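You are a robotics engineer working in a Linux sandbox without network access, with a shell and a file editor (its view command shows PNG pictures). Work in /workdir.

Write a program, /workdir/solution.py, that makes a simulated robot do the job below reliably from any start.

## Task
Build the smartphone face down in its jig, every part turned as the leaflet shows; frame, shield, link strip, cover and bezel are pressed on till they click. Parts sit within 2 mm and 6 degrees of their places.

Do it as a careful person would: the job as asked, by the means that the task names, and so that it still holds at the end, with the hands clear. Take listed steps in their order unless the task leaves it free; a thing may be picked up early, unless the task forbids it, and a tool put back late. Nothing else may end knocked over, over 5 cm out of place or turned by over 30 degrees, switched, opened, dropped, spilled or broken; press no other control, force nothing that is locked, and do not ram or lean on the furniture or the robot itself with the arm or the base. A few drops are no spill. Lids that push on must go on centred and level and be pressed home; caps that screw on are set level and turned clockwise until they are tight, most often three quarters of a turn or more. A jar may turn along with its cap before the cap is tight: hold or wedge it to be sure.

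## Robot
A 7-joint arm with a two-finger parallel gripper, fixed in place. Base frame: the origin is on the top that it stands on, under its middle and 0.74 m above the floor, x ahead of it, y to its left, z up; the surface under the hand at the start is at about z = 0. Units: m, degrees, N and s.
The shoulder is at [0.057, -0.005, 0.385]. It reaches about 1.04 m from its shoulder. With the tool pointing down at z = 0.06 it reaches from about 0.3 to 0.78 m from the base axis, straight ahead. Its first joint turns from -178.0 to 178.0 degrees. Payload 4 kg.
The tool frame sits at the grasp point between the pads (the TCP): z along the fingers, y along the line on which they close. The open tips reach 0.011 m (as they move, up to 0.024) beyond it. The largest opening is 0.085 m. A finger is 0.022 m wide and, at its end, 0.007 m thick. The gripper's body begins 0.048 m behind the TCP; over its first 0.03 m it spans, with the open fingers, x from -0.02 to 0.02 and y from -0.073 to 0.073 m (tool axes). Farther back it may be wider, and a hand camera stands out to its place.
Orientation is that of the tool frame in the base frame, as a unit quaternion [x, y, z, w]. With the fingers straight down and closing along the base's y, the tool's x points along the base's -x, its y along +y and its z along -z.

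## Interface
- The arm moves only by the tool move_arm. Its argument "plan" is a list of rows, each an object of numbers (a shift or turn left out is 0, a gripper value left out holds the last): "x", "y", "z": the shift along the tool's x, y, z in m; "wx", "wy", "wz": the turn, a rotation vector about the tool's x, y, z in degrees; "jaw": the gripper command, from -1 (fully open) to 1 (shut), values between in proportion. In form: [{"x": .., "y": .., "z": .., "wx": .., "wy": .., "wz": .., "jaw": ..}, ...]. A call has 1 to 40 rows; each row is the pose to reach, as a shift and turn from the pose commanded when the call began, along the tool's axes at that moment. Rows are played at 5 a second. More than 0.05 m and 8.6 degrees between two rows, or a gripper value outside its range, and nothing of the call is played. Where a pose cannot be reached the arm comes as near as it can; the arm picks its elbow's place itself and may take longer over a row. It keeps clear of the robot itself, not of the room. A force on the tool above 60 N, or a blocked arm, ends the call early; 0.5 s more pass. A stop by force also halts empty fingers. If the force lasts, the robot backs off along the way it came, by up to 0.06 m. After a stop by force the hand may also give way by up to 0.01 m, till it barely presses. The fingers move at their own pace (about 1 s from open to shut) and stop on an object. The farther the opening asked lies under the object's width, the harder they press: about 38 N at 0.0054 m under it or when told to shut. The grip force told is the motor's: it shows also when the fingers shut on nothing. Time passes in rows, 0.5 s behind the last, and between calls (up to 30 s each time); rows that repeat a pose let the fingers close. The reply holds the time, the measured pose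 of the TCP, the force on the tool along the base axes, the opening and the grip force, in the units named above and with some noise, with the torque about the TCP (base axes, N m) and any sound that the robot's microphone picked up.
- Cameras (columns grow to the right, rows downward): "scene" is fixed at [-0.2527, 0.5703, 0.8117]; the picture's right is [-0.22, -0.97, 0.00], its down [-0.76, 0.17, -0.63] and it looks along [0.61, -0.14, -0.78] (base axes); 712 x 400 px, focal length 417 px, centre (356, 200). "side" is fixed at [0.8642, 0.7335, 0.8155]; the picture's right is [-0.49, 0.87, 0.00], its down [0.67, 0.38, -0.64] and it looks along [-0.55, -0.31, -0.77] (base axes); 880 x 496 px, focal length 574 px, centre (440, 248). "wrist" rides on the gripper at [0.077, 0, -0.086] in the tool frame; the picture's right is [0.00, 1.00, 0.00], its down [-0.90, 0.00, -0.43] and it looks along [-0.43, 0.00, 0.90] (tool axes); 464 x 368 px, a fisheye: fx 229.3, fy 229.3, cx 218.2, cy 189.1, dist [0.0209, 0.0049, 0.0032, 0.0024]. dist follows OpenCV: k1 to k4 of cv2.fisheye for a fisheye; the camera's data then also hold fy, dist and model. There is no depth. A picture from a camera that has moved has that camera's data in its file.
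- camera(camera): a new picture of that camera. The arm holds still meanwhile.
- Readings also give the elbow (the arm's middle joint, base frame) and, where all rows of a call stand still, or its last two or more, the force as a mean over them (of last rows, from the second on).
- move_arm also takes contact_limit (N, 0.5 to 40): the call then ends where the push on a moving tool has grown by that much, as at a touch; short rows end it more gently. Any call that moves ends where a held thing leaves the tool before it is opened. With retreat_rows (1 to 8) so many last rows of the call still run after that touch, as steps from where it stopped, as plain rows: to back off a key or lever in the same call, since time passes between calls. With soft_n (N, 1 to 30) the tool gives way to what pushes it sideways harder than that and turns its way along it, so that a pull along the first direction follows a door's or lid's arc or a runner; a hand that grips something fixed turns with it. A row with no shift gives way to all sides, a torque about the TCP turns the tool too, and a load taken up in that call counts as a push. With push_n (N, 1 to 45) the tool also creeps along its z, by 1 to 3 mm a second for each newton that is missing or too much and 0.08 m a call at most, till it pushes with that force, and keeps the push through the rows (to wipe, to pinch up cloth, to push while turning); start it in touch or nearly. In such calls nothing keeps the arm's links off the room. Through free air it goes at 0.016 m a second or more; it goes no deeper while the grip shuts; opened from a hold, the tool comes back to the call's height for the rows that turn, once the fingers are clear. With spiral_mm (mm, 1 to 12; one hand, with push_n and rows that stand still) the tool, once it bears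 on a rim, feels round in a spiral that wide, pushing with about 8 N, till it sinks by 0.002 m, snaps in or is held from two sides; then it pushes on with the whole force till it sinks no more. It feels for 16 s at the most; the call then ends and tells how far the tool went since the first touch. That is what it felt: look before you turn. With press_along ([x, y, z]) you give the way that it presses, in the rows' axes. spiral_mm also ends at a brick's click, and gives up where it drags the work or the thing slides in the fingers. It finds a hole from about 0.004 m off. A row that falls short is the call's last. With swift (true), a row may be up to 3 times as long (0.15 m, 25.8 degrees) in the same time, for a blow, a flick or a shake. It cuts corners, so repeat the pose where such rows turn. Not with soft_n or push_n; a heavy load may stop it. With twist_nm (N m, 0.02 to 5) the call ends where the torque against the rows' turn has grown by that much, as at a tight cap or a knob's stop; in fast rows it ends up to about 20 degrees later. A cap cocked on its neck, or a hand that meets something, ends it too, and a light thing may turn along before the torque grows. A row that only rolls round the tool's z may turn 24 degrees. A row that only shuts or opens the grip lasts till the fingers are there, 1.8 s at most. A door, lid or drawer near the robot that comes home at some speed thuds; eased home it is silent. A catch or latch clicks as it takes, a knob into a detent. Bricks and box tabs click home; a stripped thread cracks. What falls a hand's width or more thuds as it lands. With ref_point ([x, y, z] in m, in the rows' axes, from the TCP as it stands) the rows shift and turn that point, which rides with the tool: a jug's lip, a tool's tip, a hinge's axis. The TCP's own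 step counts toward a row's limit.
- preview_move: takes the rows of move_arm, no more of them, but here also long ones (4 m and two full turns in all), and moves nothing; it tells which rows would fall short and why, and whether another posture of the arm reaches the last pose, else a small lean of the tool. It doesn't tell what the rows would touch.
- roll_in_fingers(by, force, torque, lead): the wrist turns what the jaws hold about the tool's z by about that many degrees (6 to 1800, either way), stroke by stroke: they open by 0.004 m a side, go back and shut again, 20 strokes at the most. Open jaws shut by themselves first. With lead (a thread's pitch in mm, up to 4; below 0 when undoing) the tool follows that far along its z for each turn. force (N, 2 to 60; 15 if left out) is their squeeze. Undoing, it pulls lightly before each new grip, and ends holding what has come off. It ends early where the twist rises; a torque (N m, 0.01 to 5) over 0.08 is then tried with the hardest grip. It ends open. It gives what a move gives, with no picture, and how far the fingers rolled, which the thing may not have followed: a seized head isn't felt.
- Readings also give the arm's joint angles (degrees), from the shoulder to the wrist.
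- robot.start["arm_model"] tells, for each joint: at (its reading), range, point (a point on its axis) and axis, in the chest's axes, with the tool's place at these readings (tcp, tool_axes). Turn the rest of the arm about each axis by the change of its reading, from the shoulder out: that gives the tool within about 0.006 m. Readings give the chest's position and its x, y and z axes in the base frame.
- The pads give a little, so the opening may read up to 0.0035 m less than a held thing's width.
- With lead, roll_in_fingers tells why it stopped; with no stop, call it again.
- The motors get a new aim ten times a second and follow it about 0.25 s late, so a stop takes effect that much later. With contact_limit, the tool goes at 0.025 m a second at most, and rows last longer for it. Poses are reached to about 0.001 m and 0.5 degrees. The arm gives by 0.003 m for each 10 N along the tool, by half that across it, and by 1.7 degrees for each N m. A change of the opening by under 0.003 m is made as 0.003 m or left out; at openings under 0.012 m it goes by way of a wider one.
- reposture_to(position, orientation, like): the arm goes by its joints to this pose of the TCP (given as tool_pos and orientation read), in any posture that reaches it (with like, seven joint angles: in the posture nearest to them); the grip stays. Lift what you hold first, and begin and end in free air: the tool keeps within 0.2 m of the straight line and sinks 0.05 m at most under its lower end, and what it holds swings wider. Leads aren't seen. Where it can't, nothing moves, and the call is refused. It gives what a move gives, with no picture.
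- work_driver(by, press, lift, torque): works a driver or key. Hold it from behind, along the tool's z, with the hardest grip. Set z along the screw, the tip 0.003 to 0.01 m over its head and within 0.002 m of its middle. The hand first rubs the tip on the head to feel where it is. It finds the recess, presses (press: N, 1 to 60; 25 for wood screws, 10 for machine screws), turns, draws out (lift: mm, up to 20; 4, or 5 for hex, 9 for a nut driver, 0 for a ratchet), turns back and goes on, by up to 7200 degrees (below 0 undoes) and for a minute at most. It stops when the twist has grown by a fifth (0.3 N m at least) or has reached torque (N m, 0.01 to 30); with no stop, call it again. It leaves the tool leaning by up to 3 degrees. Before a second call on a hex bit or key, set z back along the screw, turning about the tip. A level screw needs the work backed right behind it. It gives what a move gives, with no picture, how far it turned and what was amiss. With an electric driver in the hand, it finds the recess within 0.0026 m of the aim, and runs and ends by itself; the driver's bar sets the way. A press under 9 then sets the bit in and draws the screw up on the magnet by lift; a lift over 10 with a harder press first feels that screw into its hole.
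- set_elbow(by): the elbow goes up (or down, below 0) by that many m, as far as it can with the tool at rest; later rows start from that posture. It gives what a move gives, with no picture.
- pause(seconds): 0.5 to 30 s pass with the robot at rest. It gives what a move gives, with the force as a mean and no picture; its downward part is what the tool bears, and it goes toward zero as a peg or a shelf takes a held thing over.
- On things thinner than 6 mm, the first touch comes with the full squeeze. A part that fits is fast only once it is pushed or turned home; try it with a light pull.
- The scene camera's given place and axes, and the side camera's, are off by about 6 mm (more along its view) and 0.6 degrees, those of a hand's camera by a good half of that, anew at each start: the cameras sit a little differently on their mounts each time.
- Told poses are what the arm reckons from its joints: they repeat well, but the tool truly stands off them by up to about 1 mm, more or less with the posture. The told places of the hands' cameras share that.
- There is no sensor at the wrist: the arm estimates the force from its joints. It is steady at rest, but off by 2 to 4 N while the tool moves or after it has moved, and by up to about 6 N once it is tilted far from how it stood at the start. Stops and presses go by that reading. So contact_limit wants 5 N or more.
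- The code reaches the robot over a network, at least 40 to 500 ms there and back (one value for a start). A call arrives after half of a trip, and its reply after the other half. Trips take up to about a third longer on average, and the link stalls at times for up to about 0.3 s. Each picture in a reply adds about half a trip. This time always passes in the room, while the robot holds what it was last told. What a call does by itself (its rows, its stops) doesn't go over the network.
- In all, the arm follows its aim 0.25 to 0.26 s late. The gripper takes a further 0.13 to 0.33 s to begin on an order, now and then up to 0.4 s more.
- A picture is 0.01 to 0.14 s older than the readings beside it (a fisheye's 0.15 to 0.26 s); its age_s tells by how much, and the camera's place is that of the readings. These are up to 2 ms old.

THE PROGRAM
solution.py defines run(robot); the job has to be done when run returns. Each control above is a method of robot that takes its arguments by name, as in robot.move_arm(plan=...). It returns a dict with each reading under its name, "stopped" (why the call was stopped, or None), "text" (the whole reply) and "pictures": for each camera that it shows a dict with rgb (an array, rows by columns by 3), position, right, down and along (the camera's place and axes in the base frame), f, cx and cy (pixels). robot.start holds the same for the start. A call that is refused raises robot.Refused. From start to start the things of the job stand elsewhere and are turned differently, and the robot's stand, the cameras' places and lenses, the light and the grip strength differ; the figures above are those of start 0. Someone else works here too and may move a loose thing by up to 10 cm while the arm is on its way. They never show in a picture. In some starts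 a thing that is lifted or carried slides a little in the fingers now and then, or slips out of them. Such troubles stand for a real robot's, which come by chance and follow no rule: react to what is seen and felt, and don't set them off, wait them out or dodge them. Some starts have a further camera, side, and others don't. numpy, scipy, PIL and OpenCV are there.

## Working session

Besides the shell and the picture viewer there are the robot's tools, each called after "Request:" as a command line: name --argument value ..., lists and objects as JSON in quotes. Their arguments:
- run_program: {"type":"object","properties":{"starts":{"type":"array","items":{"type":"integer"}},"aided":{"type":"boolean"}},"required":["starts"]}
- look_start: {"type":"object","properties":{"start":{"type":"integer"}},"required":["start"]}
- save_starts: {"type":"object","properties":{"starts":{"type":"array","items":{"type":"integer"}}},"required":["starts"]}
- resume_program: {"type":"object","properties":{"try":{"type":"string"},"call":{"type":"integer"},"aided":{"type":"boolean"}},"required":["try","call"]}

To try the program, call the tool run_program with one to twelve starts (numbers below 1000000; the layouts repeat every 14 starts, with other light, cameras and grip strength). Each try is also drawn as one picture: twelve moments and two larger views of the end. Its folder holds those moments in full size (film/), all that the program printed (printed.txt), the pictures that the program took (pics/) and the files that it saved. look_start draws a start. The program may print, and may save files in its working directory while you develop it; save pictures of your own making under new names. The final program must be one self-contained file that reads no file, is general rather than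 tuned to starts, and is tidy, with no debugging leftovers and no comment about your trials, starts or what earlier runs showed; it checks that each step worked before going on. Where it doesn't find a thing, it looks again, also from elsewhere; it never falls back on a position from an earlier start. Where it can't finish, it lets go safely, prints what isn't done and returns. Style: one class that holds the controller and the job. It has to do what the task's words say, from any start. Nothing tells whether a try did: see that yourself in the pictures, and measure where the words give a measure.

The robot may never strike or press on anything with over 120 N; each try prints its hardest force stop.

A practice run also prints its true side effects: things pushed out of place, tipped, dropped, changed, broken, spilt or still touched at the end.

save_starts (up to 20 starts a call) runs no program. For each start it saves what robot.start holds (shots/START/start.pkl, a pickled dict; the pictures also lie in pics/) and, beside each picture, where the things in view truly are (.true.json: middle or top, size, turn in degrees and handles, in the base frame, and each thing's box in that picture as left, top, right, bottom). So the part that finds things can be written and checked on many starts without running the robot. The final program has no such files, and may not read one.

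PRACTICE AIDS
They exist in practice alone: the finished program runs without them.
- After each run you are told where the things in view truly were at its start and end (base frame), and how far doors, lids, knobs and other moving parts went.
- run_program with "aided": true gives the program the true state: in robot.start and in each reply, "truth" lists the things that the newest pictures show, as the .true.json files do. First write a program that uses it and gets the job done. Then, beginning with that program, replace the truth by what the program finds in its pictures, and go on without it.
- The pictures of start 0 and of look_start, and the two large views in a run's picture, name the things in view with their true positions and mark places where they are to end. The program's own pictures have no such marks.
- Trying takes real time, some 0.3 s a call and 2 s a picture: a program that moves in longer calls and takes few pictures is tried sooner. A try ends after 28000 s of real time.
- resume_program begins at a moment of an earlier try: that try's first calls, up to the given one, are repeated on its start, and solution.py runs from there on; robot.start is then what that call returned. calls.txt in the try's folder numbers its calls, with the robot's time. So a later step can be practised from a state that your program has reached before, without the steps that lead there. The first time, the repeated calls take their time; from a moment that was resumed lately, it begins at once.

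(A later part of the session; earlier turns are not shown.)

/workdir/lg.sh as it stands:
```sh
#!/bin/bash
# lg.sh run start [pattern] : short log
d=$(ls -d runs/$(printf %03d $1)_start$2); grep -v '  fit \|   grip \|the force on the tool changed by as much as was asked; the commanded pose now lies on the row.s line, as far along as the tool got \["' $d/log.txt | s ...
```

```bash
cd /workdir; W=170 ./lg.sh 15 6 | grep -v 'at grip\|above\|RATING' | sed 's/.cost.: //; s/.width.: //' ; W=170 ./lg.sh 15 9 | grep -v 'at grip\|above\|RATING'| sed 's/.cost.: //; s/.width.: //' | sed -n '/== main/,$p'
```

```text
[45 t71.4] refused reposture_to was refused: it found no way there; nothing moved [-0.04817095877893989, 0.3444215019357169, 0.18196596035985646] [107. 27. 0. 121. -0. 32
[51 t97.3] ===== display
[57 t105.4] PLAN display [450.58, 459.07, 5.93] [60.8, 0.1, -6.1] {(0.2503), (0.06), 'bite': (0.003), 'drop': (0), 'way': ([90. , 0. , 0. , 0. , -2.3])}
[65 t116.9] closed [0.76, -0.14, 0.04] [0.3, 0.0, -0.1] 0.06 9.6 [ 0.32 1.23 -0.35]
[76 t138.1] down [0.0, -0.02, -0.07] [0.1, -0.2, -0.0] [-1.43 -1.13 1.19]
[88 t149.8] CHECK display [-0.12, -0.04, -0.0] [0.3, -0.1, -0.1] 0.7561186920512811 0.8499748056516779
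[89 t151.3] ===== frame
[95 t160.2] PLAN frame [598.39, 302.42, 10.76] [90.5, -0.0, -0.0] {(0.2319), (0.06), 'bite': (0.003), 'drop': (0), 'way': ([90. , 11.34, 0. , 0. , -3.3 ]
[102 t170.8] closed [0.19, 0.01, -0.14] [0.0, -0.0, -0.0] 0.06 8.4 [ 1.73 0.77 -1.15]
[113 t187.9] down [-0.34, -0.12, 1.17] [0.0, 0.2, 0.2] [-0.03 -0.64 5.38]
[125 t200.0] CHECK frame [-0.14, 0.01, 1.35] [-0.0, -0.0, -0.7] 0.8184293804341723 0.8373821300512194
[130 t213.5] ! move_arm row34 ['heard: snap', "stopped in row 34: the force on the tool changed by as much as was asked; the commanded pose now lies on the row's line, as
[130 t213.5] pressed frame [0.58, 0.29, 0.72] [-0.0, 0.0, -0.0] [-1.3 -0.6 3.9]
[138 t222.3] CHECK frame [0.25, 0.52, 0.25] [-0.2, 0.1, -0.6] 0.7772238012213457 0.8392262652045418
[139 t223.8] ===== motor
[145 t231.4] PLAN motor [103.03, 387.78, 10.89] [178.6, -0.0, 0.0] {(1.0664), (0.0127), 'bite': (0.0012), 'drop': (0.0002), 'way': ([90. , 0. , 0. , 0. ,
[153 t242.5] closed [0.12, 0.06, -0.1] [-0.0, 0.0, -0.0] 0.0128 7.0 [ 0.15 0.43 -0.18]
[163 t256.3] down [-0.0, -0.29, 0.17] [0.1, -0.1, -0.0] [-1.29 0.57 1.18]
[175 t268.4] CHECK motor [0.06, -0.04, -0.66] [1.3, -0.6, -0.5] 0.9069511661785007 0.780874217200836
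[176 t270.0] ===== charging board
[177 t273.2] refused reposture_to was refused: it found no way there; nothing moved [0.12751877864612293, 0.28260061619226884, 0.05889807252023608] [ 76. 45. 0. 136. -0. 
[178 t275.1] refused reposture_to was refused: it found no way there; nothing moved [0.12751877864612293, 0.28260061619226884, 0.05889807252023608] [ 76. 45. 0. 136. -0. 
[179 t276.4] refused reposture_to was refused: it found no way there; nothing moved [0.12751877864612293, 0.28260061619226884, 0.05889807252023608] [ 76. 45. 0. 136. -0. 
[179 t276.4] refused reposture_to was refused: it found no way there; nothing moved [0.12751877864612293, 0.28260061619226884, 0.05889807252023608] [ 64. 47. -17. 136. 96
[179 t276.4] refused reposture_to was refused: it found no way there; nothing moved [0.12751877864612293, 0.28260061619226884, 0.05889807252023608] [ 89. 46. 17. 137. -96
[179 t276.4] refused reposture_to was refused: it found no way there; nothing moved [0.12751877864612293, 0.28260061619226884, 0.05889807252023608] [ 51. 52. -34. 135. 94
[179 t276.4] refused reposture_to was refused: it found no way there; nothing moved [0.12751877864612293, 0.28260061619226884, 0.05889807252023608] [ 41. 61. -52. 135. 94
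[185 t284.6] PLAN charging board [97.06, 326.29, 11.11] [178.3, 0.0, -0.0] {(2.2758), (0.0148), 'bite': (0.0012), 'drop': (0.0014), 'way': ([180. , 0. , 
[193 t296.4] closed [-0.03, 0.21, -0.23] [0.2, -0.0, 0.1] 0.0152 9.0 [-0.27 -0.04 0.83]
[204 t310.8] down [-0.05, -0.15, 1.02] [-0.1, -0.0, -0.0] [-0.81 1.41 0.9 ]
[216 t323.1] CHECK charging board [0.1, 0.17, 0.13] [-0.1, -0.7, 2.1] 0.8670011735585922 0.6400945691583064
[217 t324.7] ===== loudspeaker
[225 t333.8] PLAN loudspeaker [151.19, 324.31, 10.28] [178.1, 0.0, 0.0] {(1.1577), (0.0148), 'bite': (0.0012), 'drop': (0.0003), 'way': ([180. , 0. , 0. 
[233 t345.1] closed [0.06, -0.22, -0.31] [-0.2, -0.0, 0.2] 0.0152 8.7 [0.67 1.39 1.15]
[245 t360.9] down [-0.63, -0.54, 1.78] [-0.1, 0.0, -0.1] [-3.05 -1.97 7.09]
[246 t364.0] rubbed [0.08, 0.76, 1.09] [-0.1, 0.0, -0.1] [-2.2 -0.7 2.9]
[248 t366.5] down [0.08, 0.76, 0.89] [-0.1, 0.0, -0.1] [-2.9 -1.44 5.82]
[260 t379.1] CHECK loudspeaker [0.43, 0.17, 1.12] [-0.1, 0.5, -1.3] 0.74787315707981 0.9287032411091718
[261 t380.7] ===== silver camera
[267 t388.1] PLAN silver camera [153.39, 386.5, 10.17] [178.3, 0.0, -0.0] {(1.4805), (0.0146), 'bite': (0.0012), 'drop': (0.0006), 'way': ([180. , 0. , 0
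[275 t399.4] closed [0.09, 0.01, 0.19] [0.1, 0.0, 0.0] 0.0144 5.4 [0.44 0.47 2.59]
[285 t412.9] down [0.14, -0.37, 1.39] [-0.2, -0.1, 0.1] [-0.01 0.9 4.98]
[297 t425.5] CHECK silver camera [0.29, -0.27, 0.71] [-0.1, 0.1, 0.7] 0.914859121178099 0.8495005920688155
[298 t427.0] ===== gold camera
[304 t434.1] PLAN gold camera [201.11, 384.92, 9.79] [178.7, -0.0, 0.0] {(1.6719), (0.0146), 'bite': (0.0012), 'drop': (0.0008), 'way': ([180. , 0. , 0. 
[313 t447.4] closed [0.21, -0.19, 0.85] [0.1, -0.1, 0.3] 0.0147 6.1 [0.66 2.37 0.75]
[324 t461.3] down [0.58, 0.67, 5.45] [0.0, -0.1, -0.0] [1.1 0.4 2.7]
[325 t464.4] rubbed [-0.38, -0.32, 4.94] [0.0, 0.0, -0.0] [0.6 0.9 3.2]
[327 t467.5] down [-0.28, -0.46, 3.24] [0.0, 0.0, 0.1] [ 0.1 -0.3 1.3]
[328 t470.6] rubbed [-0.83, -0.61, 3.04] [0.0, 0.1, -0.0] [0.6 0.4 2.8]
[330 t473.6] down [-0.78, -0.71, 2.94] [-0.1, 0.0, -0.0] [-1.53 -0.75 7.75]
[331 t476.6] rubbed [-0.83, -0.51, 3.04] [-0.1, 0.1, -0.0] [0.5 0.6 5.1]
[333 t479.7] down [-0.78, -0.61, 2.94] [-0.1, 0.2, -0.3] [-1.05 -0.01 7.78]
[345 t491.9] CHECK gold camera [-0.51, -0.7, 1.13] [1.8, 7.7, -2.9] 0.7047473362045383 0.7771199093256771
[346 t493.5] ===== earpiece
[352 t500.0] PLAN earpiece [251.12, 383.45, 10.12] [178.4, 0.0, 0.0] {(0.8566), (0.0147), 'bite': (0.0012), 'drop': (0.0), 'way': ([180. , 0. , 0. , 0. ,
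[360 t511.2] closed [-0.02, 0.28, -0.09] [-0.1, 0.1, 0.0] 0.0144 6.3 [-0.34 1.81 0.48]
[371 t526.6] down [0.5, -0.44, 1.02] [0.3, -0.0, -0.1] [-1.21 -0.15 5.11]
[383 t538.8] CHECK earpiece [0.46, -0.43, 0.78] [0.6, -0.5, 0.2] 0.975398762468877 0.9255368915952404
[384 t540.4] ===== main board
[393 t568.2] refused reposture_to was refused: it found no way there; nothing moved [0.18311784929655744, 0.22624179241264186, 0.05877212185009953] [ 48. 47. -17. 142. 12
[393 t568.2] refused reposture_to was refused: it found no way there; nothing moved [0.18311784929655744, 0.22624179241264186, 0.05877212185009953] [ 36. 53. -34. 141. 10
[393 t568.2] refused reposture_to was refused: it found no way there; nothing moved [0.18311784929655744, 0.22624179241264186, 0.05877212185009953] [ 26. 62. -52. 141. 10
[395 t576.5] refused reposture_to was refused: it found no way there; nothing moved [0.11465176778164557, 0.16781555847559937, 0.07008255749058258] [ 65. 46. 0. 142. -24.
[396 t577.9] refused reposture_to was refused: it found no way there; nothing moved [0.11465176778164557, 0.16781555847559937, 0.07008255749058258] [ 65. 46. 0. 142. -24.
[396 t577.9] refused reposture_to was refused: it found no way there; nothing moved [0.11465176778164557, 0.16781555847559937, 0.07008255749058258] [ 52. 48. -17. 141. 45
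[396 t577.9] refused reposture_to was refused: it found no way there; nothing moved [0.11465176778164557, 0.16781555847559937, 0.07008255749058258] [ 40. 53. -34. 141. 69
[396 t577.9] refused reposture_to was refused: it found no way there; nothing moved [0.11465176778164557, 0.16781555847559937, 0.07008255749058258] [ 29. 62. -52. 140. 77
[396 t577.9] refused reposture_to was refused: it found no way there; nothing moved [0.19315628022974501, 0.24176270568250147, 0.05877212185009953] [ 61. 45. 0. 139. -0. 
[399 t585.9] PLAN main board [144.26, 262.52, 11.22] [178.2, 0.0, 0.0] {(6.011), (0.0523), 'bite': (0.0012), 'drop': (0.0024), 'way': ([ 90. , 0. , -40. 
[411 t609.9] closed [0.12, 0.06, 0.16] [-0.2, -0.1, -0.1] 0.0525 5.9 [-0.88 0.87 -1.53]
[422 t625.8] down [-0.0, -0.02, 2.72] [0.1, -0.0, 0.2] [-0.17 1.01 1.87]
[435 t640.8] CHECK main board [0.15, -0.45, 0.93] [-0.0, -0.1, 1.3] 0.8793472666192129 0.8210277433315117
[436 t642.3] ===== battery
[442 t653.7] PLAN battery [347.18, 449.37, -0.66] [58.1, 0.0, 0.0] {(2.0408), (0.0521), 'bite': (0.0012), 'drop': (0.001), 'way': ([90. , 0. , 0. , 0. , 
[451 t666.7] closed [0.52, 0.52, 0.52] [-0.0, 0.0, -0.1] 0.0525 6.5 [-0.79 0.3 0.51]
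[462 t686.5] down [-0.39, -1.42, 3.96] [0.1, 0.0, -0.3] [-1.4 3.34 5.61]
[463 t689.6] rubbed [-0.23, -1.36, 4.14] [0.1, -0.1, -0.1] [-0.3 2.2 0.6]
[465 t692.2] down [-0.13, -1.37, 4.24] [0.1, -0.1, -0.1] [-0.6 -0.4 -0.9]
[466 t695.3] rubbed [-0.78, -1.35, 4.17] [0.3, -0.2, -0.3] [-0.1 1.5 0.6]
[468 t698.2] down [-0.78, -1.29, 4.15] [0.3, -0.2, -0.2] [-0.4 -0.7 -0.3]
[469 t701.3] rubbed [-0.9, -1.42, 4.16] [-0.1, -0.0, -0.3] [-0.2 1.2 2.9]
[471 t704.2] down [-0.6, -1.43, 4.03] [0.0, -0.2, -0.0] [-0.7 -0.3 2. ]
[483 t716.3] CHECK battery [-0.02, 1.57, 1.28] [1.1, 0.2, 2.9] 0.8233920806499533 0.9016896159460074
[484 t717.9] ===== shield
[491 t727.5] PLAN shield [203.8, 267.8, 7.16] [139.2, 15.3, -6.9] {(6.4132), (0.0185), 'bite': (0.0004), 'drop': (0.0002), 'way': ([ 90. , -7.02 , -10. ,
[499 t750.2] closed [-0.2, 0.24, -0.03] [0.1, 0.0, 0.2] 0.0184 7.1 [-2.22 0.17 -0.37]
[510 t767.7] down [-0.58, -0.36, 0.27] [-0.1, 0.1, -0.2] [-1.05 2. 2.34]
[522 t780.1] CHECK shield [-0.3, -0.03, 2.08] [-1.3, 0.9, 0.5] 0.9627588227567234 0.9285218906402588
[526 t793.2] ! move_arm None ['heard: snap']
[526 t793.2] pressed shield [0.67, 1.34, 2.53] [0.3, 0.1, -0.4] [-5.2 -3. 27.2]
[534 t802.0] CHECK shield [-0.01, -0.09, 0.85] [-1.7, 0.7, -0.9] 0.8876159302222539 0.9564426732063294
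[535 t803.7] ===== link strip
[541 t814.8] PLAN link strip [34.13, 355.92, 11.24] [178.2, 0.0, -0.0] {(6.8341), (0.01), 'bite': (0.0004), 'drop': (0.0007), 'way': ([ 90. , -22.536 , -
[550 t830.7] closed [0.03, 0.09, 0.32] [0.1, 0.1, 0.2] 0.0099 8.1 [-1.51 2.43 0.45]
[560 t844.3] down [-0.22, -0.2, 0.98] [-0.2, 0.0, -0.2] [-1.33 -0.61 3.37]
[572 t857.0] CHECK link strip [-0.78, -0.28, 2.27] [0.7, 2.1, 1.8] 0.9053818985177331 0.6336471054145613
[577 t870.5] pressed link strip [1.27, 0.9, 2.66] [0.1, 0.2, -0.0] [-5.9 -2.3 28.6]
[585 t879.1] CHECK link strip [-0.37, -0.17, 1.84] [-0.7, 1.7, 0.2] 0.8649827400685259 0.5688902721645176
[586 t880.7] ===== cover
[592 t891.1] PLAN cover [725.66, 334.32, 2.79] [-177.7, 0.0, 0.0] {(2.1504), (0.06), 'bite': (0.003), 'drop': (0), 'way': ([90. , 11.34 , 20. , 0. , 3.83
[600 t904.6] closed [0.16, -0.03, -0.53] [0.1, 0.2, 0.1] 0.06 9.8 [0.22 0.83 0.86]
[611 t922.5] down [-0.49, -0.38, 0.18] [0.0, -0.1, -0.1] [-2.3 -0.44 2.87]
[623 t937.9] CHECK cover [-0.11, -0.14, 0.75] [0.2, -0.0, 0.3] 0.9626669030223793 0.9151304066781978
[627 t950.1] ! move_arm row34 ['heard: snap', "stopped in row 34: the force on the tool changed by as much as was asked; the commanded pose now lies on the row's line, as
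[627 t950.1] pressed cover [0.08, 1.0, 0.26] [0.3, 0.1, 0.2] [-3.1 -0.8 2.5]
[635 t958.4] CHECK cover [-0.13, -0.68, -0.31] [-0.2, -0.4, 0.6] 0.9595777224559449 0.9269906265767593
[636 t960.0] ===== bezel
[642 t966.4] PLAN bezel [221.51, 336.17, 10.44] [178.0, -0.0, -0.0] {(0.4771), (0.0141), 'bite': (0.0016), 'drop': (0), 'way': ([180. , 0. , 0. , 0. , 0.
[650 t978.7] closed [-0.04, -0.37, -0.08] [-0.1, -0.0, 0.1] 0.0144 8.7 [-0.08 0.18 0.47]
[660 t991.4] down [-0.38, -0.43, 1.15] [0.2, 0.0, 0.1] [-2.29 0.21 4.73]
[661 t994.5] rubbed [-0.32, 0.07, 1.25] [0.2, 0.2, 0.1] [-0.9 1.4 2.3]
[663 t997.2] down [-0.58, 0.07, 1.05] [0.2, 0.0, 0.1] [-1.7 0.75 4.72]
[664 t1000.3] rubbed [-0.37, 0.47, 1.15] [0.1, 0.0, 0.1] [-1.2 1.3 2.2]
[666 t1003.0] down [-0.58, 0.47, 1.05] [0.2, 0.0, 0.1] [-1.98 0.57 4.16]
[667 t1006.1] rubbed [-0.37, 0.47, 1.15] [0.1, 0.0, 0.1] [-1. 1.4 3.1]
[669 t1008.9] down [-0.48, 0.47, 1.05] [0.2, 0.0, 0.1] [-1.9 0.61 4.94]
[681 t1021.0] CHECK bezel [-0.18, 0.33, 1.91] [-0.0, -0.2, -0.8] 0.6530183392213883 0.5436586985574801
[685 t1033.2] ! move_arm None ['heard: snap']
[685 t1033.2] pressed bezel [0.02, 0.98, 2.19] [0.0, -0.0, -0.0] [-7.1 -2.8 29.3]
[693 t1042.0] CHECK bezel [-0.15, -0.22, 0.67] [-0.3, -0.3, -0.6] 0.6533665247560899 0.5551093309881625
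[384 t623.4] ===== main board
[392 t649.4] PLAN main board [224.31, 77.24, 11.09] [135.0, -0.0, 0.0] {(5.9781), (0.0523), 'bite': (0.0012), 'drop': (0.0024), 'way': ([ 90. , 0. , -40.
[403 t667.8] closed [-0.1, 0.13, 0.28] [-0.0, -0.1, -0.0] 0.0525 5.4 [ 1.99 -2.54 0.77]
[415 t683.0] down [0.13, -0.18, 2.08] [-0.0, -0.2, -0.1] [-0.01 -2.26 1.29]
[428 t696.5] CHECK main board [0.1, -0.22, 0.55] [-0.3, -0.5, 1.8] 0.8672857836881565 0.7904146156923401
[429 t697.7] ===== battery
[435 t705.1] PLAN battery [445.25, 139.19, -0.31] [139.0, -0.0, 0.0] {(1.8485), (0.0521), 'bite': (0.0012), 'drop': (0.001), 'way': ([90. , 0. , 0. , 0. 
[443 t715.1] closed [-0.12, 0.46, -0.2] [-0.1, -0.0, -0.1] 0.0525 6.7 [ 0.34 -0.76 -1.68]
[454 t728.4] down [0.1, -0.07, 0.76] [-0.1, 0.3, 0.1] [-0.78 -0.58 1.17]
[466 t738.6] CHECK battery [0.01, -0.3, 0.24] [0.8, 1.7, 1.5] 0.7021106982352904 0.8655422179798912
[467 t740.0] ===== shield
[475 t772.6] PLAN shield [286.49, 45.69, 10.18] [118.6, 25.2, -8.6] {(10.2941), (0.0195), 'bite': (-0.0), 'drop': (0.0023), 'way': ([180. , -4.995 , -20.
[484 t792.2] closed [0.35, -0.74, 0.17] [0.2, -0.1, -0.1] 0.0195 5.8 [-0.64 -1.84 -1.88]
[497 t808.6] down [0.32, -0.13, 2.41] [0.1, 0.4, -0.1] [-1.4 1.03 0.05]
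[498 t811.6] rubbed [0.41, 0.22, 1.87] [0.0, 0.1, -0.1] [0. 0.4 0.8]
[500 t813.7] down [0.41, 0.22, 1.87] [0.0, 0.1, -0.1] [0.01 0.26 0.84]
[512 t830.7] CHECK shield [-0.68, 0.58, 2.38] [1.3, -2.9, 0.3] 0.9783539146850517 0.8589711380004883
[517 t843.3] ! move_arm row32 ['heard: snap', "stopped in row 32: the force on the tool changed by as much as was asked; the commanded pose now lies on the row's line, as
[517 t843.3] pressed shield [0.37, -0.63, 1.15] [-0.0, -0.1, -0.0] [-0.8 -0.3 3. ]
[525 t850.8] CHECK shield [0.09, 0.31, 0.91] [1.3, -0.8, 0.4] 0.9145746869256269 0.8399931383132935
[526 t852.0] ===== link strip
[532 t867.6] PLAN link strip [207.98, 220.94, 10.97] [135.2, 0.0, 0.0] {(4.1749), (0.01), 'bite': (0.0012), 'drop': (0.0025), 'way': ([ 90. , -5.634 , -1
[540 t883.8] closed [0.21, 0.05, -0.16] [0.1, -0.2, 0.0] 0.0099 6.9 [ 0.77 -0.59 -0.62]
[550 t896.5] down [-0.05, -0.45, 1.99] [-0.0, 0.1, -0.1] [-0.91 -0.41 -1.23]
[562 t907.6] CHECK link strip [-0.15, -0.15, 2.0] [0.3, 0.5, 0.1] 0.8488237218520414 0.5548183716436759
[566 t920.1] pressed link strip [0.4, 0.85, 1.25] [0.2, 0.0, -0.3] [-2.2 -0.8 2.3]
[574 t927.9] CHECK link strip [-0.02, -0.28, 2.04] [-0.8, 1.6, -0.1] 0.868031558733242 0.5625214119292
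[575 t929.1] ===== cover
[581 t937.3] PLAN cover [695.47, -282.3, 3.43] [140.2, -0.0, 0.0] {(0.0461), (0.06), 'bite': (0.003), 'drop': (0), 'way': ([90. , 0. , 0. , 0. , 3.7])}
[588 t946.4] closed [-0.15, 0.56, -0.03] [-0.1, 0.0, -0.0] 0.06 8.4 [-1.39 -1.12 -0.66]
[600 t962.4] down [-0.01, 0.45, 0.72] [0.1, -0.2, -0.1] [-0.59 -1.32 1.02]
[612 t972.3] CHECK cover [-0.39, 0.05, 0.95] [-0.0, 0.5, 0.2] 0.9030682417951825 0.8867599847537434
[616 t983.1] ! move_arm row30 ['heard: snap', "stopped in row 30: the force on the tool changed by as much as was asked; the commanded pose now lies on the row's line, as
[616 t983.1] pressed cover [0.36, -0.04, 0.15] [0.2, 0.1, -0.0] [-2.6 -0.8 2.6]
[624 t990.6] CHECK cover [-0.11, -0.37, -0.18] [-0.1, -0.1, 0.2] 0.965942324221643 0.8873448849358115
[625 t991.8] ===== bezel
[636 t1014.8] PLAN bezel [331.29, 77.82, 10.38] [135.0, 0.0, -0.0] {(0.4606), (0.0301), 'bite': (0.0016), 'drop': (0), 'way': ([90. , 0. , 0. , 0. , 0.3]
[645 t1026.0] closed [0.42, -0.24, 0.72] [0.0, -0.2, 0.2] 0.0303 5.9 [ 1.95 -0.94 -1.7 ]
[656 t1038.5] down [-0.45, 0.13, 1.78] [-0.1, 0.0, -0.1] [ 1.7 0.2 -0.7]
[657 t1041.5] rubbed [0.34, -0.37, 1.79] [0.4, -0.3, 0.2] [-0.3 0. 2. ]
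[659 t1044.2] down [0.28, -0.39, 1.49] [0.4, -0.2, 0.1] [-1.07 0.11 6.73]
[660 t1047.1] rubbed [0.59, -0.31, 1.68] [0.3, -0.1, 0.2] [ 0.4 -1.6 1.1]
[662 t1049.8] down [0.59, -0.17, 1.48] [0.4, -0.1, 0.2] [-0.8 -1.75 5.8 ]
[663 t1052.8] rubbed [0.03, -0.97, 1.58] [0.4, 0.1, 0.1] [ 0.2 -0.3 3.4]
[665 t1055.3] down [0.45, -0.59, 1.48] [0.4, -0.1, 0.2] [-1.65 -0.39 6.42]
[677 t1066.4] CHECK bezel [0.25, -0.44, 2.3] [0.8, 0.5, -2.3] 0.6017337460908103 0.6028741276275962
[681 t1077.4] ! move_arm row30 ['heard: snap', "stopped in row 30: the force on the tool changed by as much as was asked; the commanded pose now lies on the row's line, a
[681 t1077.4] pressed bezel [-0.04, 0.92, 1.49] [0.1, -0.1, 0.2] [-0.1 -1.8 2.7]
[689 t1085.1] CHECK bezel [-0.08, -0.18, 0.97] [0.8, 0.3, -1.7] 0.6016603154555952 0.5823708024742033
```

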